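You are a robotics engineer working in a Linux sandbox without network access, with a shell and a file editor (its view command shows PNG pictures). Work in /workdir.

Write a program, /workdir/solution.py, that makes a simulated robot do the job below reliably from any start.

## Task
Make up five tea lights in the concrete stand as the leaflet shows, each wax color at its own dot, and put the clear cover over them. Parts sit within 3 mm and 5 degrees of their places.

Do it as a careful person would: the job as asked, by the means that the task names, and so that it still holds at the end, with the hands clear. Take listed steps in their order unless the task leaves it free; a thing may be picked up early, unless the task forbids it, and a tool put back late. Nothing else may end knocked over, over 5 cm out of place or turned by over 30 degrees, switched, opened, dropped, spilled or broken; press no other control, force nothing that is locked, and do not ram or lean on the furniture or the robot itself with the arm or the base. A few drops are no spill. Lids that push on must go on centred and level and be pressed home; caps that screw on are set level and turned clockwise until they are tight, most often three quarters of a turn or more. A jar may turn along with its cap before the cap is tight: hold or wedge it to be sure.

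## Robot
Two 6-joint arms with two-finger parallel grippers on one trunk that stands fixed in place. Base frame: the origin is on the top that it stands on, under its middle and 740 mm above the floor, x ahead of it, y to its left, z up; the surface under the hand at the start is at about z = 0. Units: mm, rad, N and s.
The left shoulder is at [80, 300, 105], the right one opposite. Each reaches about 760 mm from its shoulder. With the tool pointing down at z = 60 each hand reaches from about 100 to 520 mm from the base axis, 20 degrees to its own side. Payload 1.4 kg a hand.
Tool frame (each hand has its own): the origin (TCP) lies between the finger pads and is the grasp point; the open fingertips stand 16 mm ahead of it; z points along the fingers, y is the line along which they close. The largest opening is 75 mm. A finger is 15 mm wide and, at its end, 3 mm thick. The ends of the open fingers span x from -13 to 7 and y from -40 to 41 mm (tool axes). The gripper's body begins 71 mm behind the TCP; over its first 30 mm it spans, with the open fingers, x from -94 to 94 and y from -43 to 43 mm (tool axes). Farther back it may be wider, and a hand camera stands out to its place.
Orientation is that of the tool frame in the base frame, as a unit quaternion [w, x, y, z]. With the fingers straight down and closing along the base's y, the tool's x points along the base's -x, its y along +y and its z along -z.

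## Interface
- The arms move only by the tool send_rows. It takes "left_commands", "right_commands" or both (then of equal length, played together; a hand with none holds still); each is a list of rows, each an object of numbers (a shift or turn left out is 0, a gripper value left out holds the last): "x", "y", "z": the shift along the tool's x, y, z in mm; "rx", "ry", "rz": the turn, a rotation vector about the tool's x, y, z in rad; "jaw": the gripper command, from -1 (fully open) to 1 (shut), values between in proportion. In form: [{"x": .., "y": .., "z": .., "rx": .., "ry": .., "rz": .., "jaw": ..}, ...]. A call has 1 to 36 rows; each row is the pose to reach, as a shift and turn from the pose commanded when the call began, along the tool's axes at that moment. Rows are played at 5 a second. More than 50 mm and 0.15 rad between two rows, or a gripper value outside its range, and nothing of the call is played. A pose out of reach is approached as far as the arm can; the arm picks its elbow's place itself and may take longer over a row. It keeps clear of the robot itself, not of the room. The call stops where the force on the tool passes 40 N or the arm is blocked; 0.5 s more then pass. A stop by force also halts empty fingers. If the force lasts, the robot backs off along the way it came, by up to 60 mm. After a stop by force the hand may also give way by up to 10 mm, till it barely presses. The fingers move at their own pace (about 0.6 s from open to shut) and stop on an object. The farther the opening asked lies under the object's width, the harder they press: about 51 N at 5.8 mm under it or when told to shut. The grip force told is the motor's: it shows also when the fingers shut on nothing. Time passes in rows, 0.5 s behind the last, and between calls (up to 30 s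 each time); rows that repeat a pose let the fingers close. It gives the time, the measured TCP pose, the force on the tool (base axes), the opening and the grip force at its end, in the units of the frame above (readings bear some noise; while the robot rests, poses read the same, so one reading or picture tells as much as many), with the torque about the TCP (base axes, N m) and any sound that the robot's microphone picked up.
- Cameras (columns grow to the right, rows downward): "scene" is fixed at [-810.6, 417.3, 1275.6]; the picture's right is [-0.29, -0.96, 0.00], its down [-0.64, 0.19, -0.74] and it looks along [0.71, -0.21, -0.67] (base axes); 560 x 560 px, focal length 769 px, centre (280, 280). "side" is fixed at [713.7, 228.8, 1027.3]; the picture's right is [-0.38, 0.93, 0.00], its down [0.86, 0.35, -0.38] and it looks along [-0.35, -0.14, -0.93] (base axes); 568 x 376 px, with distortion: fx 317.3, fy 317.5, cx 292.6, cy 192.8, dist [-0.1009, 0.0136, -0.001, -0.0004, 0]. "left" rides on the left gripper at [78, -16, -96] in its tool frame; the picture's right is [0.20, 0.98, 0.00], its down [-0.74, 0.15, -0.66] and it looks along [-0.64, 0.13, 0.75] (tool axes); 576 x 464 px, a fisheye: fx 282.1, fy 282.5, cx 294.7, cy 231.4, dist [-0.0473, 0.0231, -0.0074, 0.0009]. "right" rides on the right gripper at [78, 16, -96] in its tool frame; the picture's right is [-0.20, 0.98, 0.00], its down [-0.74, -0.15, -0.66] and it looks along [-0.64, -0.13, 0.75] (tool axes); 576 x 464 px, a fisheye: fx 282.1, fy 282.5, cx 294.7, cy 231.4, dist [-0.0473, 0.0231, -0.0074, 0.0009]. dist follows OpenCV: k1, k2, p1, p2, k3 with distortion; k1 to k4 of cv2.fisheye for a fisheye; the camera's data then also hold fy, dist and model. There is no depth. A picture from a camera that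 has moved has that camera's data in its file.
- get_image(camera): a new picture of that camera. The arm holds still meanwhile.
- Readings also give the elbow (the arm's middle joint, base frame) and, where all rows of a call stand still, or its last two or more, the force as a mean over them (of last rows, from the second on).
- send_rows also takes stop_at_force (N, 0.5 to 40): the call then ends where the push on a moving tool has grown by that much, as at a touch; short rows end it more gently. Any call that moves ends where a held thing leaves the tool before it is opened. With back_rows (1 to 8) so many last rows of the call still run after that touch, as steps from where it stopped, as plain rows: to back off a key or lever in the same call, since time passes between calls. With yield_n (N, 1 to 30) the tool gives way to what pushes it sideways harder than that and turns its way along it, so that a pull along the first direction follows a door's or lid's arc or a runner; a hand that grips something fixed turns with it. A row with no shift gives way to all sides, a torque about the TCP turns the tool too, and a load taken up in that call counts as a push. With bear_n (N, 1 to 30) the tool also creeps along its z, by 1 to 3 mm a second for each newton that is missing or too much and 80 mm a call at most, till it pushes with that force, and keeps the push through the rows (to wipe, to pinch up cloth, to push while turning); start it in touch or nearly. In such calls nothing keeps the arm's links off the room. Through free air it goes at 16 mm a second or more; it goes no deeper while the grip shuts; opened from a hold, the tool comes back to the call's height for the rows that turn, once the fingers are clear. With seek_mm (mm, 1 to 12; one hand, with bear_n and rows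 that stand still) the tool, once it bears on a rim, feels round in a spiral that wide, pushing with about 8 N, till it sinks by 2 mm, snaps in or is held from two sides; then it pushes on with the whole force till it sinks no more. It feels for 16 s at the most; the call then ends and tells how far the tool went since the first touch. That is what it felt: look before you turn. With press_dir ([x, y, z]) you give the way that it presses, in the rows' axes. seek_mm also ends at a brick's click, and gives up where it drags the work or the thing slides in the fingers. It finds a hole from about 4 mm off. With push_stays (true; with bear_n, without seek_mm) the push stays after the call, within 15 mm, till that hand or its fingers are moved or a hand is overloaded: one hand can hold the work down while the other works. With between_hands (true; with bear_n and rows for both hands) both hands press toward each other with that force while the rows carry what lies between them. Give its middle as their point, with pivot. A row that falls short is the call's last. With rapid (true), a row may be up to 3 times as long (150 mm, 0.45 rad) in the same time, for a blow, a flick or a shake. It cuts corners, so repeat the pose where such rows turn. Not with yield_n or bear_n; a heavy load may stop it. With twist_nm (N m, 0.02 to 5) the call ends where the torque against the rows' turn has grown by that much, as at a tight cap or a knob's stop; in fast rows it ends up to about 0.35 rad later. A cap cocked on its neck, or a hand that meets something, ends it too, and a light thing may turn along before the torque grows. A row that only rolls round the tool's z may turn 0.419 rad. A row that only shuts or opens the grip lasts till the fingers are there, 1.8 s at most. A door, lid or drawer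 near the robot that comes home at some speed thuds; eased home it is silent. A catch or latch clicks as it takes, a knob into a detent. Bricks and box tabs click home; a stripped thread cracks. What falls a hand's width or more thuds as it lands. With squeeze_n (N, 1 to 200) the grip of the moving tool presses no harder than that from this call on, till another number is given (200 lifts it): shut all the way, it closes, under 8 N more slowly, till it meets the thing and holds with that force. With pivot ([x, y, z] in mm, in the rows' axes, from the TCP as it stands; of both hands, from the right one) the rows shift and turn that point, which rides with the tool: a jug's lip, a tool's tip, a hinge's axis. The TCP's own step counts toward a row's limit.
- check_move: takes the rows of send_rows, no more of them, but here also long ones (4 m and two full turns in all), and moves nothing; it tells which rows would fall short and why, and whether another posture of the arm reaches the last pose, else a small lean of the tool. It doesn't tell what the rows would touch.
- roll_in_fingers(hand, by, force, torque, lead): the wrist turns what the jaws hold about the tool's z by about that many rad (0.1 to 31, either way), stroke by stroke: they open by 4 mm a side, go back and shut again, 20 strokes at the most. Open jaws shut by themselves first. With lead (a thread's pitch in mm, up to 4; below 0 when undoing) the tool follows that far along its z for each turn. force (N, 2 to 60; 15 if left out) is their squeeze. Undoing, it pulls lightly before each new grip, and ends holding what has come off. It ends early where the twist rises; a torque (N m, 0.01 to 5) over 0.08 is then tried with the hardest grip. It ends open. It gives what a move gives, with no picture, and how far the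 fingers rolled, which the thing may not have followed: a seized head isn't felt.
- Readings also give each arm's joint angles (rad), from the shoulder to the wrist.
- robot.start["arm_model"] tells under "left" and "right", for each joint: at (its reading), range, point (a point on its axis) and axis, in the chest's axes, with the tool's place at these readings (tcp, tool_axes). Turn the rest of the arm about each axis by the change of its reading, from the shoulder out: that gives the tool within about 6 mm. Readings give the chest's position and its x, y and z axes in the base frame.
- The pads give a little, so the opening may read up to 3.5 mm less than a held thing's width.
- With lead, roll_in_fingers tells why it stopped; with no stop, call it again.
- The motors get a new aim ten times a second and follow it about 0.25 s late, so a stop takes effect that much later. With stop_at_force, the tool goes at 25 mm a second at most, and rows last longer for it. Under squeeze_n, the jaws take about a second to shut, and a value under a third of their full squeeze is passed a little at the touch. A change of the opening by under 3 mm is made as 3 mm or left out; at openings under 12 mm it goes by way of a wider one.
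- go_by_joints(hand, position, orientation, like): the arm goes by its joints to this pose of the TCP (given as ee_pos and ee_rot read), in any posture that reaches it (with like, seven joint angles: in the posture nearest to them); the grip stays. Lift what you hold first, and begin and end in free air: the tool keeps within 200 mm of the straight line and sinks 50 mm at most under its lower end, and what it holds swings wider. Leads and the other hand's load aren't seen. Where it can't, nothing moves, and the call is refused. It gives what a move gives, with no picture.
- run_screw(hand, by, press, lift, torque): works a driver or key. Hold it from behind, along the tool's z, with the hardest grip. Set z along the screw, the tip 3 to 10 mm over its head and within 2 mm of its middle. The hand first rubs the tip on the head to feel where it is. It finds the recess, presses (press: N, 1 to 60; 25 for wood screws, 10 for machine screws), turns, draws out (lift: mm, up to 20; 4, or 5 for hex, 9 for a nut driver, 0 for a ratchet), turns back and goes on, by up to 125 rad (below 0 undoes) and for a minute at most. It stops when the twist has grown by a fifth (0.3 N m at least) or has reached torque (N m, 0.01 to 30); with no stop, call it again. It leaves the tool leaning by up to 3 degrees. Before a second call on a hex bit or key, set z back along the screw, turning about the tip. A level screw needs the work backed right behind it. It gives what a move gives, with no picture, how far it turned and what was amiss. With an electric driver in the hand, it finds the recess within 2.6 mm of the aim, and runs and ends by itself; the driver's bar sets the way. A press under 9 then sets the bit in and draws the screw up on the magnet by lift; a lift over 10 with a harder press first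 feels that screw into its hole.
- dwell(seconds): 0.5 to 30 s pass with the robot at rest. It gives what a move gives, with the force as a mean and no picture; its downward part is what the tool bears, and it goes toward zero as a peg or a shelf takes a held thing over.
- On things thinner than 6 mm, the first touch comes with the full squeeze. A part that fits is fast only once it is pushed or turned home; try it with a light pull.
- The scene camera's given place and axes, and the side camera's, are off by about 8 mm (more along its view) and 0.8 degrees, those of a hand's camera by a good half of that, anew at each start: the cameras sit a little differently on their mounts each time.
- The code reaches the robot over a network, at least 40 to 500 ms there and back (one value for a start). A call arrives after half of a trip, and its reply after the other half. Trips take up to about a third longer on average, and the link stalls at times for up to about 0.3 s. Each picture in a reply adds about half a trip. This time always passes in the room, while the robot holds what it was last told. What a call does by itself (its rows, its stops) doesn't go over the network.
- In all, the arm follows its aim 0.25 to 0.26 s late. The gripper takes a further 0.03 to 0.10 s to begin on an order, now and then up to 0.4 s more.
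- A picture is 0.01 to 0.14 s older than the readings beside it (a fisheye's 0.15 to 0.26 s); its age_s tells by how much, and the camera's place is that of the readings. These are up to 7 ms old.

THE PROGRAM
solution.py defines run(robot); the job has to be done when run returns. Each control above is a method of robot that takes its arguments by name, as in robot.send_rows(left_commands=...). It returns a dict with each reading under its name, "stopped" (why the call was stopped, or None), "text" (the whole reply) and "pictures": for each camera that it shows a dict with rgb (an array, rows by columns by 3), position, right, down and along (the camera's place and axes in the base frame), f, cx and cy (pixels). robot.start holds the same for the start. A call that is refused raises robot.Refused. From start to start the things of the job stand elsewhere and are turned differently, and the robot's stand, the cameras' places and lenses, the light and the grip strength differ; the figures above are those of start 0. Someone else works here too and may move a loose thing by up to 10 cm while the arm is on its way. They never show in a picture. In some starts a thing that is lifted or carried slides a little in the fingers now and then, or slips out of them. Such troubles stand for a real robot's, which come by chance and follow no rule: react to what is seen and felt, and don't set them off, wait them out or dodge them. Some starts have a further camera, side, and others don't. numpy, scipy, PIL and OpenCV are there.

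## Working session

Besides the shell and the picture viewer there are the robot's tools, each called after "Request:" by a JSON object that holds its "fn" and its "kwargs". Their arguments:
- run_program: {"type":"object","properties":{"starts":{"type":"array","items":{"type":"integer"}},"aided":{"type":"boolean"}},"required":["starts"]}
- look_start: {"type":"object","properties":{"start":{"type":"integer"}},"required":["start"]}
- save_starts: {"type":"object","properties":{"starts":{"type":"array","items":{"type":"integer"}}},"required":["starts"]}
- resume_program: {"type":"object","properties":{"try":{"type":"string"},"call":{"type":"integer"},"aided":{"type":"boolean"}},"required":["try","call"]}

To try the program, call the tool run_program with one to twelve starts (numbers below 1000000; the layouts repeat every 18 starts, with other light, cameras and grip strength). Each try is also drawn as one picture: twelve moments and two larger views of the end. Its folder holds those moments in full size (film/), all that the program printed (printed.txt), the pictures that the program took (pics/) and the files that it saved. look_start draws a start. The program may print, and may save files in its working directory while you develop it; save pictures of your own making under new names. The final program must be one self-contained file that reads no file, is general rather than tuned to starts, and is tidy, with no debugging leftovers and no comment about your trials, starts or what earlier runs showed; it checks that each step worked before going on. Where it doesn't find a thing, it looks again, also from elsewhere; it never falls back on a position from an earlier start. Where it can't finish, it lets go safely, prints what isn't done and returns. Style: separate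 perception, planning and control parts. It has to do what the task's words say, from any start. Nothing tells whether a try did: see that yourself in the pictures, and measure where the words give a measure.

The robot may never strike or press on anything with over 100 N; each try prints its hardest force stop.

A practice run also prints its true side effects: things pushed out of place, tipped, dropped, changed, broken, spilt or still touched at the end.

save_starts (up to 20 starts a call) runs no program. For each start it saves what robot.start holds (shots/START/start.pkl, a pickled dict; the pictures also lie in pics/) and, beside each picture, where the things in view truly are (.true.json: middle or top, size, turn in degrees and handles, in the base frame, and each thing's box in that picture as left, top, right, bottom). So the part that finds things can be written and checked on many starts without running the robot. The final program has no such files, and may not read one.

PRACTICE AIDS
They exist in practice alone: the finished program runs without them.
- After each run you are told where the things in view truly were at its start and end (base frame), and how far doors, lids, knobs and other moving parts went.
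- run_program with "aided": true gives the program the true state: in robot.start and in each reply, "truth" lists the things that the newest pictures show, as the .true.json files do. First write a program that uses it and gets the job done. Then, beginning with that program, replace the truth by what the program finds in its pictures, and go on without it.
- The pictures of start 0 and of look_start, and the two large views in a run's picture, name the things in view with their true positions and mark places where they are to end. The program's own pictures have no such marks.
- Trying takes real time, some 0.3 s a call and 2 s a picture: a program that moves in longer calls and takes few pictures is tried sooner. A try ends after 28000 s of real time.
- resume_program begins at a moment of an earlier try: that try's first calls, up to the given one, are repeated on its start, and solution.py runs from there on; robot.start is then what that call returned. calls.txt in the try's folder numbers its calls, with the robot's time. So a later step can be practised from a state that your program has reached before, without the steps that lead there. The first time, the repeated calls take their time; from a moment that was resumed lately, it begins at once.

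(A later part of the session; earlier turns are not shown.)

```bash
cd /workdir && ls && wc -l src/*.py exp/*.py
```

```text
ba0.py
ba1.py
bak
base.py
boxpose.py
build.py
calib0.py
crop.py
ds.py
exp
fake.py
fingerfit.py
kin0.py
lay.py
layouts.pkl
leaf0.py
lg.py
mont.py
pics
plotlay.py
rect.py
runs
shots
solution.py
src
start0
tmp
   314 src/s1_geometry.py
   155 src/s2_pictures.py
   182 src/s3_edges.py
   134 src/s3_find.py
   162 src/s4_estimate.py
   273 src/s5_scene.py
    26 src/s5_sight.py
   151 src/s6_planning.py
   113 src/s6_transfers.py
    92 src/s7_control.py
   144 src/s8_hand.py
    80 src/s9_job.py
    33 exp/dev.py
    29 exp/e1.py
    20 exp/e2.py
    33 exp/e3.py
    28 exp/e4.py
    21 exp/e5.py
    52 exp/mini.py
    13 exp/rec.py
  2055 total
```

```bash
cd /workdir && cat src/s1_geometry.py src/s2_pictures.py
```

```text
"""Make up five tea lights in the concrete stand and put the clear cover over them.

The parts go in as the leaflet shows: cups, wicks, wax blanks, cover. The file has five parts:
geometry, perception, planning, control and the job. Units are mm, rad, N and s. Places are in
the base frame, with the table top at z = 0.
"""
import itertools
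from collections import Counter
from dataclasses import dataclass, field
from functools import cached_property

import cv2
import numpy as np
from scipy.ndimage import gaussian_filter1d
from scipy.optimize import linear_sum_assignment
from scipy.spatial.transform import Rotation

# ======================================================================================
# Geometry: sizes, frames, arm kinematics and cameras
# ======================================================================================

HANDS = ("left", "right")
UP = np.array([0.0, 0.0, 1.0])

RADIUS = {"cup": 20.0, "wick": 7.0, "wax": 17.5}
HEIGHT = {"cup": 22.0, "wick": 31.0, "wax": 20.0, "stand": 18.0, "cover": 42.0}
OUTLINE = np.array([126.0, 29.0])  # half length and width of the stand's foot and of the cover
BLOCK = np.array([123.3, 26.4])  # the same of the raised block that the cover goes over
LEDGE = 10.0  # height of the pockets' floors and of the ledge that the cover rests on
SEAT_HEIGHT = {"cup": LEDGE, "wick": 12.0, "wax": 13.0, "cover": LEDGE}  # where each part's foot comes to rest
POCKETS = 48.0 * np.arange(-2, 3)
POCKET_RADIUS = 20.8
DOT_RADIUS = 10.5
LEAFLET_WIDTH = 420.0
LEAFLET = np.array([[0.0, -96.5, 0.0], [0.0, 55.0, 265.0], [0.0, 96.5, 0.0]])  # side view: foot, top, rear
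POLE = np.array([[0.0, 0.0, 60.0], [-150.0, 0.0, 520.0], [-110.0, 0.0, 640.0]])  # the mast between the arms
HUES = {"pink": 346.0, "yellow": 46.0, "green": 108.0, "blue": 211.0, "purple": 271.0}

ARM_BASE = {"left": np.array([60.0, 300.0, 0.0]), "right": np.array([60.0, -300.0, 0.0])}
UPPER_ARM = 264.0
FOREARM = np.array([-60.0, 0.0, 245.0])
WRIST = 74.0
WRIST_TO_TCP = np.array([44.0, 0.0, 166.3])
JOINT_RANGE = np.array([[-2.3, 2.3], [-1.45, 2.0], [0.27, 2.95], [-1.5, 1.5], [-1.4, 1.4], [-2.0, 2.0]])
FULL_OPENING = 75.0
FINGERTIP = 16.0
# A finger's outline in the tool frame, y counted outward from its pad: back edge, tip, front edge.
FINGER = np.array([[-71.8, 3.5, -56.8], [-7.5, -0.2, 14.7], [3.4, 0.3, 16.2], [4.9, 2.6, 16.7],
                   [5.0, 7.5, -11.2], [4.5, 23.9, -49.2], [0.6, 27.4, -57.7]])


def turn(axis, angle):
    """Rotation about coordinate axis 0, 1 or 2; the angle may be an array."""
    angle = np.asarray(angle, float)
    rot = np.zeros(angle.shape + (3, 3))
    i, j = (axis + 1) % 3, (axis + 2) % 3
    rot[..., axis, axis] = 1.0
    rot[..., i, i] = rot[..., j, j] = np.cos(angle)
    rot[..., j, i] = np.sin(angle)
    rot[..., i, j] = -rot[..., j, i]
    return rot


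def from_rotvec(vector):
    return cv2.Rodrigues(np.asarray(vector, float))[0]


def to_rotvec(rot):
    return Rotation.from_matrix(rot).as_rotvec()


def norm(vectors):
    return np.linalg.norm(vectors, axis=-1)


def unit(vectors):
    return vectors / (norm(vectors)[..., None] + 1e-12)


def wrap(angle, period=2 * np.pi):
    return (angle + period / 2) % period - period / 2


def heading(angle):
    return np.stack([np.cos(angle), np.sin(angle), np.zeros(np.shape(angle))], -1)


def at_height(point, z):
    return np.array([point[0], point[1], z], float)


def bearing(hand, point):
    """Direction and distance of a point from an arm's base."""
    x, y = np.asarray(point)[:2] - ARM_BASE[hand][:2]
    return np.arctan2(y, x), np.hypot(x, y)


class Pose:
    """A frame: origin p and axes R. `a @ b` chains frames, `a(points)` maps points out of one."""

    def __init__(self, p=(0.0, 0.0, 0.0), R=None):
        self.p = np.array(p, float)
        self.R = np.eye(3) if R is None else R

    def __call__(self, points):
        return np.asarray(points, float) @ self.R.T + self.p

    def __matmul__(self, other):
        return Pose(self(other.p), self.R @ other.R)

    def local(self, points):
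        return (np.asarray(points, float) - self.p) @ self.R

    def inverse(self):
        return Pose(-self.p @ self.R, self.R.T)

    def shifted(self, shift):
        return Pose(self.p + shift, self.R)

    def nudged(self, step):
        """Shifted by step[:3] and turned about its origin by step[3:]."""
        return Pose(self.p + step[:3], from_rotvec(step[3:]) @ self.R)

    def __getitem__(self, index):
        return Pose(self.p[index], self.R[index])

    def step_to(self, other):
        return np.r_[other.p - self.p, to_rotvec(other.R @ self.R.T)]

    @property
    def yaw(self):
        return np.arctan2(self.R[1, 0], self.R[0, 0])


def batch(poses):
    return Pose([pose.p for pose in poses], np.array([pose.R for pose in poses]))


def on_table(x, y, yaw=0.0):
    return Pose((x, y, 0.0), turn(2, yaw))


def tool_axes(yaw, pitch=0.0):
    """Fingers down, closing level and across `yaw`, their tips leaning by `pitch` toward `yaw`."""
    return turn(2, yaw) @ turn(1, np.pi - pitch)


def facing(tool):
    """The `yaw` of tool_axes that a tool pose has."""
    return np.arctan2(-tool.R[0, 1], tool.R[1, 1])


def link_frames(hand, q):
    """Origins and axes at shoulder, elbow, wrist pitch joint, wrist centre and TCP.

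    The joints are base, shoulder, elbow, wrist pitch, wrist yaw and roll; q may be a batch.
    """
    q = np.asarray(q, float)
    column = turn(2, q[..., 0])
    upper = column @ turn(1, q[..., 1])
    fore = upper @ turn(1, q[..., 2])
    wrist = fore @ turn(1, q[..., 3])
    tool = wrist @ turn(0, q[..., 4]) @ turn(2, q[..., 5])
    shoulder = ARM_BASE[hand] + column @ [20.0, 0.0, 105.0]
    elbow = shoulder + UPPER_ARM * upper[..., 2]
    pitch_joint = elbow + fore @ FOREARM
    centre = pitch_joint + WRIST * wrist[..., 2]
    tcp = centre + tool @ WRIST_TO_TCP
    return (shoulder, elbow, pitch_joint, centre, tcp), (upper, fore, wrist, wrist, tool)


def forward(hand, q):
    origins, axes = link_frames(hand, q)
    return Pose(origins[-1], axes[-1])


def inverse(hand, pose):
    """Joint angles for a TCP pose or a batch of them, elbow up. Out of reach, the elbow comes out straight."""
    x, y, z = np.moveaxis(pose.p - pose.R @ WRIST_TO_TCP - ARM_BASE[hand], -1, 0)
    base = np.arctan2(y, x)
    axes = turn(2, -base) @ pose.R
    side = -np.arcsin(np.clip(axes[..., 1, 2], -1.0, 1.0))
    slope = np.arctan2(axes[..., 0, 2], axes[..., 2, 2]) % (2 * np.pi)
    rest = turn(0, -side) @ turn(1, -slope) @ axes
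    out = np.hypot(x, y) - 20.0 - WRIST * np.sin(slope)
    rise = z - 105.0 - WRIST * np.cos(slope)
    fore = norm(FOREARM)
    bend = np.arccos(np.clip((out**2 + rise**2 - UPPER_ARM**2 - fore**2) / (2 * UPPER_ARM * fore), -1.0, 1.0))
    shoulder = np.arctan2(out, rise) - np.arctan2(fore * np.sin(bend), UPPER_ARM + fore * np.cos(bend))
    elbow = bend + np.arctan2(-FOREARM[0], FOREARM[2])
    roll = np.arctan2(rest[..., 1, 0], rest[..., 0, 0])
    return np.stack([base, shoulder, elbow, slope - shoulder - elbow, side, roll], -1)


def joint_margin(q):
    return np.minimum(q - JOINT_RANGE[:, 0], JOINT_RANGE[:, 1] - q).min(-1)


def gravity_torques(hand, q):
    """Rough weight torques (N m) on shoulder, elbow, wrist pitch and wrist yaw."""
    (shoulder, elbow, pitch_joint, centre, _), (upper, _, wrist, _, tool) = link_frames(hand, q)
    masses = [(1.5, (shoulder + elbow) / 2), (1.0, (elbow + pitch_joint) / 2), (0.9, centre),
              (0.6, centre + 70.0 * tool[..., 2])]
    joints = [(shoulder, upper[..., 1]), (elbow, upper[..., 1]), (pitch_joint, upper[..., 1]), (centre, wrist[..., 0])]
    torques = []
    for first, (origin, axis) in enumerate(joints):
        lever = sum(mass * (place - origin) for mass, place in masses[first:])
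        torques.append(9.81e-3 * (lever[..., 0] * axis[..., 1] - lever[..., 1] * axis[..., 0]))
    return np.stack(torques, -1)


def arm_spheres(hand, q):
    """Centres and radii of spheres that cover the arm from the shoulder to the gripper's neck."""
    (shoulder, elbow, pitch_joint, centre, _), (_, fore, wrist, _, tool) = link_frames(hand, q)
    knuckle = elbow + FOREARM[0] * fore[..., 0]
    spheres = [(shoulder + t * (elbow - shoulder), 42.0) for t in np.linspace(0.2, 1.0, 5)]
    spheres += [(knuckle + t * (pitch_joint - knuckle), 42.0) for t in np.linspace(0.0, 1.0, 6)]
    spheres += [(centre - 58.0 * wrist[..., 0], 42.0), (centre, 40.0), (centre + 45.0 * tool[..., 2], 38.0)]
    return np.stack([place for place, _ in spheres], -2), np.array([radius for _, radius in spheres])


def gripper_spheres(hand, opening):
    """Centres (tool frame) and radii of spheres that cover fingers, gripper body and camera."""
    finger = [(3, 1.5, 14, 2), (-6, 1.5, 14, 2), (2, 2.5, 6, 3), (-12, 2.5, 6, 3), (1, 4, -4, 4), (-10, 4, -4, 4),
              (-20, 4, -4, 4), (-2, 7, -17, 7), (-15, 7, -17, 7), (-29, 7, -17, 7), (-6, 11, -35, 11),
              (-25, 10, -36, 10), (-46, 9, -36, 9), (-8, 15, -56, 15), (-35, 14, -56, 14), (-62, 14, -57, 13),
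              (-82, 14, -58, 13)]
    spheres = [(x, sign * (y + opening / 2), z, r) for sign in (-1, 1) for x, y, z, r in finger]
    spheres += [(x, y, -78, 22) for x in (-76, -44, -12) for y in (-26, 26)] + [(-82, 0, -98, 22)]
    side = -16.0 if hand == "left" else 16.0
    spheres += [(84, side, -103, 19), (55, 0.8 * side, -110, 10), (25, 0.6 * side, -116, 10)]
    spheres = np.array(spheres, float)
    return spheres[:, :3], spheres[:, 3]


def robot_spheres(hand, q, opening=FULL_OPENING):
    """Centres and radii of spheres that cover a whole arm with its hand and its column."""
    arm, hand_shape = arm_spheres(hand, q), gripper_spheres(hand, opening)
    column = ARM_BASE[hand] + np.outer([30.0, 70.0, 105.0], UP)
    return np.vstack([arm[0], forward(hand, q)(hand_shape[0]), column]), np.r_[arm[1], hand_shape[1], 40.0, 40.0, 48.0]


def mast_spheres():
    centres = np.vstack([np.linspace(POLE[0], POLE[1], 16), np.linspace(POLE[1], POLE[2], 5), 20.0 * UP])
    return centres, np.r_[np.full(len(centres) - 1, 40.0), 56.0]


def leaflet_distance(local):
    """Distance of points, given in the leaflet's frame, from the wedge that it fills."""
    foot, top, rear = LEAFLET
    front, back = (unit(np.cross([1.0, 0.0, 0.0], b - a)) for a, b in ((foot, top), (top, rear)))
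    section = np.max([(local - foot) @ front, (local - rear) @ back, local[..., 2] - top[2], foot[1] - local[..., 1]], 0)
    return box_distance(np.stack([np.abs(local[..., 0]) - LEAFLET_WIDTH / 2, section], -1))


def box_distance(excess):
    """Signed distance from a box, given by how far a point lies beyond each pair of its faces."""
    return norm(np.maximum(excess, 0.0)) + np.minimum(excess.max(-1), 0.0)


class Camera:
    """A pinhole, radially distorted or fisheye camera at a pose."""

    def __init__(self, picture, pose=None):
        if pose is None:
            left, _, right = np.linalg.svd(np.array([picture["right"], picture["down"], picture["along"]], float).T)
            pose = Pose(picture["position"], left @ right)
        self.pose = pose
        self.focal = np.array([picture["f"], picture.get("fy", picture["f"])], float)
        self.centre = np.array([picture["cx"], picture["cy"]], float)
        self.fisheye = picture.get("model") == "fisheye"
        self.dist = np.array(picture.get("dist", np.zeros(5)), float)
        if self.fisheye:
            self.focal, self.centre = self.focal + 0.45, self.centre + [0.85, 0.55]  # for where edges show in pixels

    def at(self, pose):
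        moved = object.__new__(Camera)
        moved.__dict__.update(self.__dict__, pose=pose)
        return moved

    def _stretch(self, square):
        k = self.dist
        return 1 + square * (k[0] + square * (k[1] + square * (k[2] + square * k[3])))

    def pixels(self, local):
        """Pixels of points given in the camera's own frame."""
        x, y, z = local[..., 0], local[..., 1], local[..., 2]
        if self.fisheye:
            off = np.hypot(x, y) + 1e-9
            angle = np.minimum(np.arctan2(off, z), 1.8)
            scale = angle * self._stretch(angle**2) / off
            return np.stack([x * scale, y * scale], -1) * self.focal + self.centre
        z = np.maximum(z, 1e-3)
        x, y, k = x / z, y / z, self.dist
        square = np.minimum(x * x + y * y, 2.0)
        scale = 1 + square * (k[0] + square * (k[1] + square * k[4]))
        return np.stack([x * scale + 2 * k[2] * x * y + k[3] * (square + 2 * x * x),
                         y * scale + 2 * k[3] * x * y + k[2] * (square + 2 * y * y)], -1) * self.focal + self.centre

    def project(self, points):
        return self.pixels(self.pose.local(points))

    def rays(self, pixels):
        """Unit directions of the fisheye camera's pixels."""
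        flat = (np.asarray(pixels, float) - self.centre) / self.focal
        bent = norm(flat) + 1e-9
        angle = bent
        for _ in range(6):
            angle = bent / self._stretch(angle**2)
        return np.concatenate([flat * (np.sin(angle) / bent)[..., None], np.cos(angle)[..., None]], -1) @ self.pose.R.T

    def on_plane(self, pixels, z):
        rays = self.rays(pixels)
        return self.pose.p + rays * ((z - self.pose.p[2]) / np.minimum(rays[..., 2], -1e-3))[..., None]
from s1_geometry import *  # dev
# ======================================================================================
# Perception, part 1: pictures
# ======================================================================================

FISHEYE_RADIUS = 301.0


def polyline(corners, step, closed=False):
    """Points about `step` apart along a line through the corners."""
    corners = np.asarray(corners, float)
    ends = np.roll(corners, -1, 0) if closed else corners[1:]
    return np.vstack([np.linspace(a, b, int(norm(b - a) / step) + 2)[:-1] for a, b in zip(corners, ends)])


def grid(*axes):
    return np.stack(np.meshgrid(*axes, indexing="ij"), -1)


class View:
    """A picture, its camera and a mask of the pixels that aren't known to be hidden."""

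    def __init__(self, picture, camera):
        self.raw = picture["rgb"]
        self.camera = camera
        self.clear = np.zeros(self.raw.shape[:2], np.uint8)
        self.clear[2:-2, 2:-2] = 1
        if camera.fisheye:
            rows, columns = np.indices(self.clear.shape)
            self.clear[np.hypot(columns - camera.centre[0], rows - camera.centre[1]) > FISHEYE_RADIUS] = 0

    def hide_polygon(self, points, margin):
        corners = np.clip(self.camera.project(points), -3000, 3000).round().astype(np.int32)
        cv2.fillPoly(self.clear, [corners], 0)
        cv2.polylines(self.clear, [corners], True, 0, 2 * margin)

    def hide_hull(self, points, margin):
        self.hide_polygon(points[cv2.convexHull(self.camera.project(points).astype(np.float32), returnPoints=False).ravel()], margin)

    def hide_spheres(self, centres, radii):
        local = self.camera.pose.local(centres)
        for place, pixel, radius in zip(local, self.camera.pixels(local), radii):
            if place[2] > 20.0 and norm(place) > 1.5 * radius:
                size = 1.1 * self.camera.focal[0] * radius / (norm(place) if self.camera.fisheye else place[2])
                cv2.circle(self.clear, (int(pixel[0]), int(pixel[1])), int(size), 0, -1)

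    def hide_leaflet(self, pose, margin):
        foot, top, _ = LEAFLET + [0.0, -margin, 0.0]
        side = np.array([LEAFLET_WIDTH / 2 + margin, 0.0, 0.0])
        points = pose(polyline([foot - side, foot + side, top + side, top - side], 15.0, True))
        local = self.camera.pose.local(points)
        if (local[:, 2] > -0.2 * norm(local)).sum() > 2:
            self.hide_polygon(points[local[:, 2] > -0.2 * norm(local)], 2)

    def hide_gripper(self, tool, opening, margin=3):
        """Masks the fingers and body of the hand that carries the camera."""
        for side in (-1, 1):
            finger = (FINGER + [0.0, opening / 2, 0.0]) * [1, side, 1]
            foot = [[0.0, side * (opening / 2 + 27.0), -75.0], [0.0, side * (opening / 2 - 2.0), -75.0]]
            self.hide_polygon(tool(polyline(np.vstack([finger, foot]), 15.0, True)), margin)
        body = [[-90, -52, -54], [-90, 52, -54], [8, 70, -58], [20, 90, -110], [30, 0, -190], [20, -90, -110], [8, -70, -58]]
        self.hide_polygon(tool(polyline(body, 15.0, True)), margin)

    def colours(self, pixels, image=None):
        pixels = np.asarray(pixels, np.float32)
        image = self.rgb if image is None else image
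        flat = pixels.reshape(-1, 2)
        width = 1024
        padded = np.zeros(((len(flat) // width + 1) * width, 2), np.float32)
        padded[:len(flat)] = flat
        padded = padded.reshape(-1, width, 2)
        found = cv2.remap(image, padded, None, cv2.INTER_LINEAR).reshape((-1,) + image.shape[2:])
        return found[:len(flat)].reshape(pixels.shape[:-1] + image.shape[2:])

    def shows(self, points):
        """Which points lie ahead of the camera and in clear parts of the picture."""
        local = self.camera.pose.local(points)
        return (self.colours(self.camera.pixels(local), self.clear) > 0) & (local[..., 2] > 1.0)

    def shed(self):
        """Frees the memory of the derived images."""
        for name in ("rgb", "balanced", "layers", "slopes"):
            self.__dict__.pop(name, None)

    @cached_property
    def rgb(self):
        return self.raw.astype(np.float32)

    @cached_property
    def well_clear(self):
        return cv2.erode(self.clear, np.ones((35, 35), np.uint8))

    @cached_property
    def table_colour(self):
        points = grid(np.arange(0.0, 750.0, 12.0), np.arange(-350.0, 560.0, 12.0), [0.0]).reshape(-1, 3)
        colours = self.colours(self.camera.project(points[self.shows(points)]))
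        grey = colours[(np.ptp(colours, axis=1) < 0.25 * colours.max(1)) & (colours.min(1) > 25.0)]
        return np.median(grey, 0) if len(grey) > 20 else np.full(3, 70.0)

    @cached_property
    def balanced(self):
        """The picture with the grey table made neutral."""
        return self.rgb * (self.table_colour.mean() / self.table_colour).astype(np.float32)

    @cached_property
    def layers(self):
        """Brightness and colourfulness."""
        return np.dstack([self.balanced.mean(2), np.ptp(self.balanced, axis=2)])

    @cached_property
    def slopes(self):
        """Gradients of the layers, flattened so that faint edges count nearly like strong ones."""
        rows, columns = np.gradient(cv2.GaussianBlur(self.layers, (0, 0), 1.1), axis=(0, 1))
        faint = 0.4 + 0.015 * cv2.GaussianBlur(self.layers[..., 0], (0, 0), 3.0)[..., None]
        size = (np.hypot(rows, columns) + faint) / np.maximum(self.clear[..., None], 1e-6)
        return np.dstack([columns / size, rows / size])[..., [0, 2, 1, 3]].astype(np.float32)


def find_leaflet(views, robot_points, guess=None):
    """Pose of the leaning leaflet, an obstacle: where its face best covers the paper in the views."""
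    foot, top, _ = LEAFLET
    across, up = grid(np.linspace(-0.6, 0.6, 24), np.linspace(-0.13, 1.13, 19)).reshape(-1, 2).T
    sheet = foot + up[:, None] * (top - foot) + across[:, None] * [LEAFLET_WIDTH, 0.0, 0.0]
    weights = np.where((np.abs(across) < 0.5) & (np.abs(up - 0.5) < 0.5), 1.0, -0.5)
    facing = unit(np.cross([1.0, 0.0, 0.0], top - foot))
    papers = []
    for view in views:
        relative = view.rgb / view.table_colour
        paper = (relative.min(2) > 1.45) & (np.ptp(relative, axis=2) < 0.3 * relative.max(2))
        paper = cv2.morphologyEx(paper.astype(np.uint8), cv2.MORPH_CLOSE, np.ones((7, 7), np.uint8))
        papers.append(cv2.GaussianBlur((paper - 0.55).astype(np.float32) * view.clear, (0, 0), 2.0))

    def scores(places, every=1):
        axes, origins = turn(2, places[:, 2]), places[:, None] * [1, 1, 0]
        points = sheet[::every] @ axes.transpose(0, 2, 1) + origins
        total = -50.0 * (leaflet_distance((robot_points - origins) @ axes).min(1) < 0.0)
        for view, paper in zip(views, papers):
            local = view.camera.pose.local(points)
            slant = (unit(view.camera.pose.p - points) * (axes @ facing)[:, None]).sum(-1)
            seen = view.colours(view.camera.pixels(local), paper) * (local[..., 2] > 1.0)
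            total += (seen * np.sqrt(np.clip(slant, 0.0, 1.0))) @ weights[::every] * every
        return total

    if guess is None:
        places = grid(np.arange(150.0, 900.0, 30.0), np.arange(-690.0, 700.0, 30.0), np.arange(0.0, 6.2, 0.2)).reshape(-1, 3)
        faces_work = (heading(places[:, 2] - np.pi / 2)[:, :2] * unit([300.0, 100.0] - places[:, :2])).sum(1) > 0.4
        places = places[faces_work]
        best = places[np.argsort(np.concatenate([scores(some, 5) for some in np.array_split(places, 20)]))[-12:]]
    else:
        best = np.array([[guess.p[0], guess.p[1], guess.yaw]])
    for step in (16.0, 16.0, 8.0, 8.0, 4.0, 4.0, 2.0):
        nearby = best[:, None] + grid(*[[-1, 0, 1]] * 3).reshape(-1, 3) * [step, step, step / 200.0]
        found = scores(nearby.reshape(-1, 3)).reshape(len(best), -1)
        best = nearby[np.arange(len(best)), found.argmax(1)]
    return on_table(*best[found.max(1).argmax()])
```

```bash
cd /workdir && cat src/s3_edges.py src/s3_find.py
```

```text
from s2_pictures import *  # dev
# ======================================================================================
# Perception, part 2: outlines of the parts, and their fit to the edges in a picture
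# ======================================================================================

BRIGHT, DARK, EITHER, COLOURED = range(4)  # how the inner side of an edge differs from the outer


@dataclass
class Outline:
    """Points on edges, in a thing's own frame. Seen from the camera, the inner side is on their left."""
    points: np.ndarray
    tangents: np.ndarray
    look: np.ndarray
    group: np.ndarray

    def __add__(self, other):
        return Outline(np.vstack([self.points, other.points]), np.vstack([self.tangents, other.tangents]),
                       np.r_[self.look, other.look], np.r_[self.group, other.group + self.group.max(initial=0) + 1])

    def __getitem__(self, chosen):
        return Outline(self.points[chosen], self.tangents[chosen], self.look[chosen], self.group[chosen])

    def __len__(self):
        return len(self.points)


def circle(centre, radius, look, count=40):
    angles = np.arange(count) * 2 * np.pi / count
    return Outline(centre + radius * heading(angles), heading(angles + np.pi / 2), np.full(count, look), np.zeros(count, int))


def lines(starts, ends, look, step, inset=2.0):
    """Straight edges, each a group of its own, leaving out `inset` at their ends."""
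    outline = circle(UP, 0.0, look, 0)
    for start, end in zip(np.asarray(starts, float), np.asarray(ends, float)):
        length = norm(end - start)
        if length > 2 * inset:
            count = int((length - 2 * inset) / step) + 1
            points = start + np.outer(inset + (np.arange(count) + 0.5) * (length - 2 * inset) / count, unit(end - start))
            outline += Outline(points, np.tile(unit(end - start), (count, 1)), np.full(count, look), np.zeros(count, int))
    return outline


def rectangle(half, z):
    return np.c_[np.array([[1, 1], [-1, 1], [-1, -1], [1, -1]]) * half, np.full(4, z)]


def unhidden(outline, eye, cylinders):
    """The part of an outline that no upright cylinder (x, y, top, radius) hides."""
    seen = np.ones(len(outline), bool)
    start = outline.points
    for *centre, top, radius in cylinders:
        way = ((eye - start) * (top - start[:, 2:]) / (eye[2] - start[:, 2:]))[:, :2]
        share = np.clip(((centre - start[:, :2]) * way).sum(1) / ((way**2).sum(1) + 1e-9), 0.0, 1.0)
        seen &= (start[:, 2] >= top) | (norm(start[:, :2] + share[:, None] * way - centre) > radius)
    return outline[seen]


def part_outline(kind, eye):
    """The telling edges of a loose cup, wick or wax blank, where their rounded rims show them."""
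    if kind == "cup":
        return circle(21.5 * UP, 20.75, BRIGHT)
    if kind == "wick":
        return unhidden(circle(0.6 * UP, 7.1, BRIGHT, 24), eye, [(0.0, 0.0, HEIGHT[kind], 2.0)])
    upper, lower = circle(18.8 * UP, 17.95, COLOURED), circle(UP, 17.7, COLOURED)
    facing = unit(lower.points[:, :2]) @ eye[:2] - RADIUS[kind]
    return upper[facing < 0.0] + lower[facing > 0.0] + circle(19.35 * UP, 2.0, DARK, 12)


def stand_outline(eye, filled):
    """The stand's rim and pockets; `filled` gives the height of what is in each pocket, or zero."""
    block, ledge = rectangle(BLOCK, HEIGHT["stand"]), rectangle(OUTLINE - 0.3, LEDGE - 0.3)
    outline = circle(UP, 0.0, BRIGHT, 0)
    for k in range(4):
        outward = unit(np.cross(block[k] - block[k - 1], UP))
        lean = (eye - block[k]) @ outward / (eye[2] - block[k, 2])
        rim = ledge if -0.3 < lean < 0.05 else block
        if not 0.05 < lean < 0.2:
            outline += lines([rim[k - 1]], [rim[k]], BRIGHT, 3.0 if k % 2 == 0 else 4.5)
    for along, height in zip(POCKETS, filled):
        outline += circle([along, 0.0, HEIGHT["stand"] - 1.0], POCKET_RADIUS, DARK, 24)
        if not height:
            dot = circle([along, 0.0, LEDGE], DOT_RADIUS, COLOURED, 20)
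            at_rim = dot.points + (eye - dot.points) * (HEIGHT["stand"] - LEDGE) / (eye[2] - LEDGE)
            outline += dot[norm(at_rim[:, :2] - [along, 0.0]) < POCKET_RADIUS - 2.5]
    hiding = [(along, 0.0, height, RADIUS["cup"] + 0.7) for along, height in zip(POCKETS, filled) if height]
    return unhidden(outline, eye, hiding)


def cover_outline(eye):
    """The clear cover shows sharp edges only where a wall faces the camera."""
    top = rectangle(OUTLINE - 0.3, HEIGHT["cover"])
    near = [k for k in range(4) if (eye - top[k]) @ unit(np.cross(top[k] - top[k - 1], UP)) > 0.12 * (eye[2] - top[k, 2])]
    return lines(np.roll(top, 1, 0)[near], top[near], BRIGHT, 3.0, 4.0)


def finger_outline(opening):
    one, other = ((FINGER + [0.0, opening / 2, 0.0]) * [1, side, 1] for side in (-1, 1))
    one[0], other[0] = (0.7 * finger[0] + 0.3 * finger[1] for finger in (one, other))
    return lines(one[:-1], one[1:], DARK, 3.5, 0.9) + lines(other[1:], other[:-1], DARK, 3.5, 0.9)


@dataclass
class Fit:
    """A fitted pose, the edges that bear it out, and the shares of the outline seen and borne out."""
    pose: Pose
    outline: Outline
    pixels: np.ndarray
    normals: np.ndarray
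    seen: float
    support: float


def projected(view, outline, pose):
    """An outline's pixels, its outward normals there and how the pixels move as the pose is nudged."""
    points = pose(outline.points)
    pixels = view.camera.project(points)
    shifts = np.stack([view.camera.project(points + 0.01 * axis) - pixels for axis in np.eye(3)], -1) / 0.01
    along = (shifts @ (outline.tangents @ pose.R.T)[..., None])[..., 0]
    turns = np.cross((points - pose.p)[:, None], shifts)
    return pixels, unit(along[:, ::-1] * [-1.0, 1.0]), np.concatenate([shifts, turns], -1)


def search(view, outline, pose, reach, swing=0.0):
    """The pose, shifted level by up to `reach` and turned by up to `swing`, that suits the edges best."""
    outline = outline[::len(outline) // 160 + 1]
    pixels, normals, moves = projected(view, outline, pose)
    steps = [np.linspace(-limit, limit, 2 * min(int(limit * np.median(norm(moves[..., k])) / 1.6 + 0.9), most) + 1)
             for k, limit, most in ((0, reach, 25), (1, reach, 25), (5, swing, 8))]
    steps = grid(*steps).reshape(-1, 3)
    slopes = view.colours(pixels + np.einsum("npk,sk->snp", moves[..., [0, 1, 5]], steps), view.slopes)
    rise = (np.where((outline.look == COLOURED)[:, None], slopes[..., 2:], slopes[..., :2]) * normals).sum(-1)
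    scores = np.where(outline.look == EITHER, np.abs(rise) ** 2, np.where(outline.look == DARK, rise, -rise)).mean(1)
    x, y, yaw = steps[scores.argmax()]
    return pose.nudged(np.array([x, y, 0.0, 0.0, 0.0, yaw]))


def edge_offsets(view, outline, pixels, normals, reach):
    """How far along each normal the strongest fitting edge lies, and which of them are distinct."""
    offsets = np.arange(-reach - 2.0, reach + 2.01, 0.5)
    along = np.linspace(-0.8, 0.8, 3)[:, None, None, None] * normals[:, None, ::-1] * [-1.0, 1.0]
    layers = view.colours(pixels[:, None] + offsets[:, None] * normals[:, None] + along, view.layers).mean(0)
    look = outline.look[:, None]
    rise = gaussian_filter1d(np.where(look == COLOURED, layers[..., 1], layers[..., 0]), 1.5, order=1)[:, 3:-3] * 2.0
    strength = np.where(look == EITHER, np.abs(rise), np.where(look == DARK, rise, -rise))
    rows = np.arange(len(pixels))
    peak = strength[:, 1:-1].argmax(1) + 1
    before, at, after = (strength[rows, peak + k] for k in (-1, 0, 1))
    distinct = (at >= np.maximum(before, after)) & (at > 0.8 + 0.02 * layers[..., 0].mean(1))
    between = np.clip(0.25 * (before - after) / (before - 2 * at + after - 1e-6), -0.5, 0.5)
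    return offsets[peak + 3] + between, distinct


def fit(view, outline, pose, spread, reaches=(3.0, 2.0, 1.5)):
    """Fits a pose that is near already; `spread` tells how free its three shifts and three turns are."""
    whole = max(len(outline), 1)
    outline = outline[view.shows(pose(outline.points))]
    if len(outline) < 6:
        return Fit(pose, outline[:0], np.zeros((0, 2)), np.zeros((0, 2)), 0.0, 0.0)
    step = np.zeros(6)
    for reach in reaches:
        pixels, normals, moves = projected(view, outline, pose.nudged(step))
        offsets, distinct = edge_offsets(view, outline, pixels, normals, reach)
        slopes = np.einsum("np,npk->nk", normals, moves)
        change = np.zeros(6)
        for scale in (reach / 2, reach / 3, 0.5):
            weights = distinct / (1 + ((offsets - slopes @ change) / scale) ** 2) / 0.7**2
            change = np.linalg.solve(slopes.T @ (slopes * weights[:, None]) + np.diag(1 / np.square(spread)),
                                     slopes.T @ (weights * offsets) - step / np.square(spread))
        step = step + change
    good = distinct & (np.abs(offsets - slopes @ change) < 1.0)
    return Fit(pose.nudged(step), outline[good], (pixels + offsets[:, None] * normals)[good], normals[good],
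               len(outline) / whole, good.mean())


def fit_fingers(view, tool, opening):
    """Fits the hand's own fingers, which show how its camera sits on it."""
    outline = finger_outline(opening)
    fits = [fit(view, outline, search(view, outline, tool.shifted(rise * UP), 14.0), [5.0] * 3 + [0.007] * 3)
            for rise in np.arange(-16.0, 16.1, 2.0)]
    return max(fits, key=lambda found: found.support)
from s3_edges import *  # dev
# ======================================================================================
# Perception, part 3: where in a picture there may be parts
# ======================================================================================


def hue_of(colours):
    """Hue in degrees and saturation."""
    hsv = cv2.cvtColor(np.asarray(colours, np.float32).reshape(-1, 1, 3), cv2.COLOR_RGB2HSV).reshape(np.shape(colours))
    return hsv[..., 0], hsv[..., 1]


def colour_name(view, points):
    """Which of the wax colours most of the points show, or None."""
    points = points[view.shows(points)]
    if len(points) < 4:
        return None
    hue, saturation = hue_of(view.colours(view.camera.project(points), view.balanced))
    shares = {name: ((np.abs(wrap(hue - value, 360.0)) < 22.0) & (saturation > 0.17)).mean() for name, value in HUES.items()}
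    name = max(shares, key=shares.get)
    return name if shares[name] > 0.7 else None


def is_grey(view, points, darkest):
    """Which points look like the table."""
    colours = view.colours(view.camera.project(points), view.balanced) / view.table_colour.mean()
    return (np.ptp(colours, axis=-1) < 0.25 * colours.max(-1)) & (colours.min(-1) > darkest) & (colours.max(-1) < 1.7)


def shows_well(view, camera, points):
    """Where small things would be found, by a camera that has the view's clear parts."""
    local = camera.pose.local(points)
    near = (norm(local) < 370.0) & (camera.pose.p[2] > 0.48 * norm(local)) & (local[..., 2] > 0.0)
    return near & (view.colours(camera.pixels(local), view.well_clear) > 0)


def overhead(view, height, step, centre=None, half=330.0):
    """A level grid of points, their pixels, and which of them the view shows from well above."""
    eye = view.camera.pose.p
    centre = eye if centre is None else centre
    points = grid(*(np.arange(-half, half, step, dtype=np.float32) + np.float32(middle) for middle in centre[:2]), [height])[:, :, 0]
    local = view.camera.pose.local(points)
    pixels = view.camera.pixels(local)
    steep = eye[2] - height > 0.36 * norm(local)
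    return points, pixels, steep & (local[..., 2] > 1.0) & (view.colours(pixels, view.clear) > 0)


def peaks(scores, least, apart):
    return (scores > least) & (scores >= cv2.dilate(scores, np.ones((apart, apart), np.uint8)))


def ring_places(view, kind):
    """Places where a bright circle of a cup's rim or a wick's disc may be."""
    step, height = (1.6, HEIGHT["cup"]) if kind == "cup" else (1.1, 0.6)
    points, pixels, shown = overhead(view, height, step, half=260 * step)
    brightness = cv2.GaussianBlur(view.colours(pixels, view.layers)[..., 0], (0, 0), 0.8)
    slopes = np.dstack(np.gradient(brightness))
    slopes *= (shown / (norm(slopes) + 0.4 + 0.02 * brightness))[..., None]
    offsets = grid(*[np.arange(-16, 17) * step] * 2)
    ring = np.exp(-((norm(offsets) - RADIUS[kind] - 0.5) / step) ** 2)
    scores = -sum(cv2.filter2D(slopes[..., k], -1, ring * unit(offsets)[..., k] / ring.sum()) for k in range(2))
    return points[peaks(scores, 0.3, 11)] * [1, 1, 0]


def wax_places(view):
    """Places of coloured patches that are about as large as a wax blank."""
    hue, saturation = hue_of(cv2.GaussianBlur(view.balanced, (0, 0), 1.0))
    places = []
    for value in HUES.values():
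        mask = (np.abs(wrap(hue - value, 360.0)) < 18.0) & (saturation > 0.2) & (view.layers[..., 1] > 14.0) & (view.clear > 0)
        _, _, stats, centres = cv2.connectedComponentsWithStats(mask.astype(np.uint8))
        for area, centre in zip(stats[1:, cv2.CC_STAT_AREA], centres[1:]):
            place = view.camera.on_plane(centre, HEIGHT["wax"] / 2)
            distance = norm(place - view.camera.pose.p)
            if distance < 480.0 and 14.0 < np.sqrt(area / np.pi) * distance / view.camera.focal[0] < 26.0:
                places.append(at_height(place, 0.0))
    return places


def stem_contrast(view, pose):
    """How much a wick's stem stands out from what is beside it, or None where the view can't tell."""
    stem = pose(np.outer(np.arange(6.0, 29.0, 1.5), UP))
    pixels = view.camera.project(stem)
    off_disc = norm(view.camera.on_plane(pixels, pose.p[2]) - pose.p) > RADIUS["wick"] + 2.0
    chosen = off_disc & view.shows(stem)
    if chosen.sum() < 4:
        return None
    across = unit(pixels[-1] - pixels[0])[::-1] * [-1.0, 1.0]
    width = 1.5 + 2.0 * view.camera.focal[0] / norm(pose.p - view.camera.pose.p)
    offsets = np.arange(-2.0, 2.1, 0.5)[:, None] + [-width, 0.0, width]
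    light = view.colours(pixels[chosen] + offsets[..., None, None] * across, view.layers)[..., 0]
    return np.median(light[:, 1] / np.maximum(light[:, 0], light[:, 2]), 1).max() - 1.0


def best_slab(points, evidence, step):
    """Pose and score of the stand-sized rectangle that best stands out in a map of evidence."""
    size = evidence.shape[0]
    inner, outer = (tuple(int(2 * (half + rim) / step) // 2 * 2 + 1 for half in OUTLINE[::-1]) for rim in (-2.0, 14.0))
    best = (-np.inf, None)
    for yaw in np.arange(0.0, 180.0, 3.0):
        turned = cv2.getRotationMatrix2D((size / 2, size / 2), -yaw, 1.0)
        image = cv2.warpAffine(evidence.astype(np.float32), turned, (size, size))
        within, around = (cv2.boxFilter(image, -1, box, normalize=False, borderType=cv2.BORDER_CONSTANT) for box in (inner, outer))
        scores = within / np.prod(inner) - (around - within) / (np.prod(outer) - np.prod(inner))
        _, score, _, cell = cv2.minMaxLoc(scores)
        if score > best[0]:
            column, row = cv2.invertAffineTransform(turned) @ [*cell, 1.0]
            best = (score, on_table(*(points[0, 0, :2] + step * np.array([row, column])), np.radians(yaw)))
    return best[::-1]


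def stand_place(view):
    """The likeliest pose of the pale stand in a view."""
    points, pixels, shown = overhead(view, HEIGHT["stand"] - 2.0, 3.0, half=420.0)
    pale = view.colours(pixels, view.balanced).max(-1) / view.table_colour.mean()
    return best_slab(points, shown * np.clip((pale - 1.45) * 3.0, -1.0, 1.0), 3.0)


def cover_place(views, centre, half):
    """The likeliest pose of the cover, by the blue-green tint that it gives the table in several views."""
    total = weight = 0.0
    for view in views:
        points, pixels, shown = overhead(view, HEIGHT["cover"] / 2, 3.0, centre, half)
        colours = view.colours(pixels, cv2.GaussianBlur(view.raw.astype(np.float32), (0, 0), 1.5)) + 4.0
        tint = np.log(colours[..., 1:].mean(-1) / colours[..., 0])
        light = colours.mean(-1) / view.table_colour.mean()
        shown &= (light > 0.5) & (light < 1.8) & (np.ptp(colours, axis=-1) < 0.25 * colours.max(-1))
        if shown.sum() > 500:
            nearness = shown * (200.0 / norm(points - view.camera.pose.p)) ** 2
            total = total + nearness * np.clip((tint - np.median(tint[shown])) / 0.04, -0.5, 1.0)
            weight = weight + nearness
    if np.isscalar(total):
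        return None, 0.0
    return best_slab(points, total / (weight + 0.1), 3.0)
```

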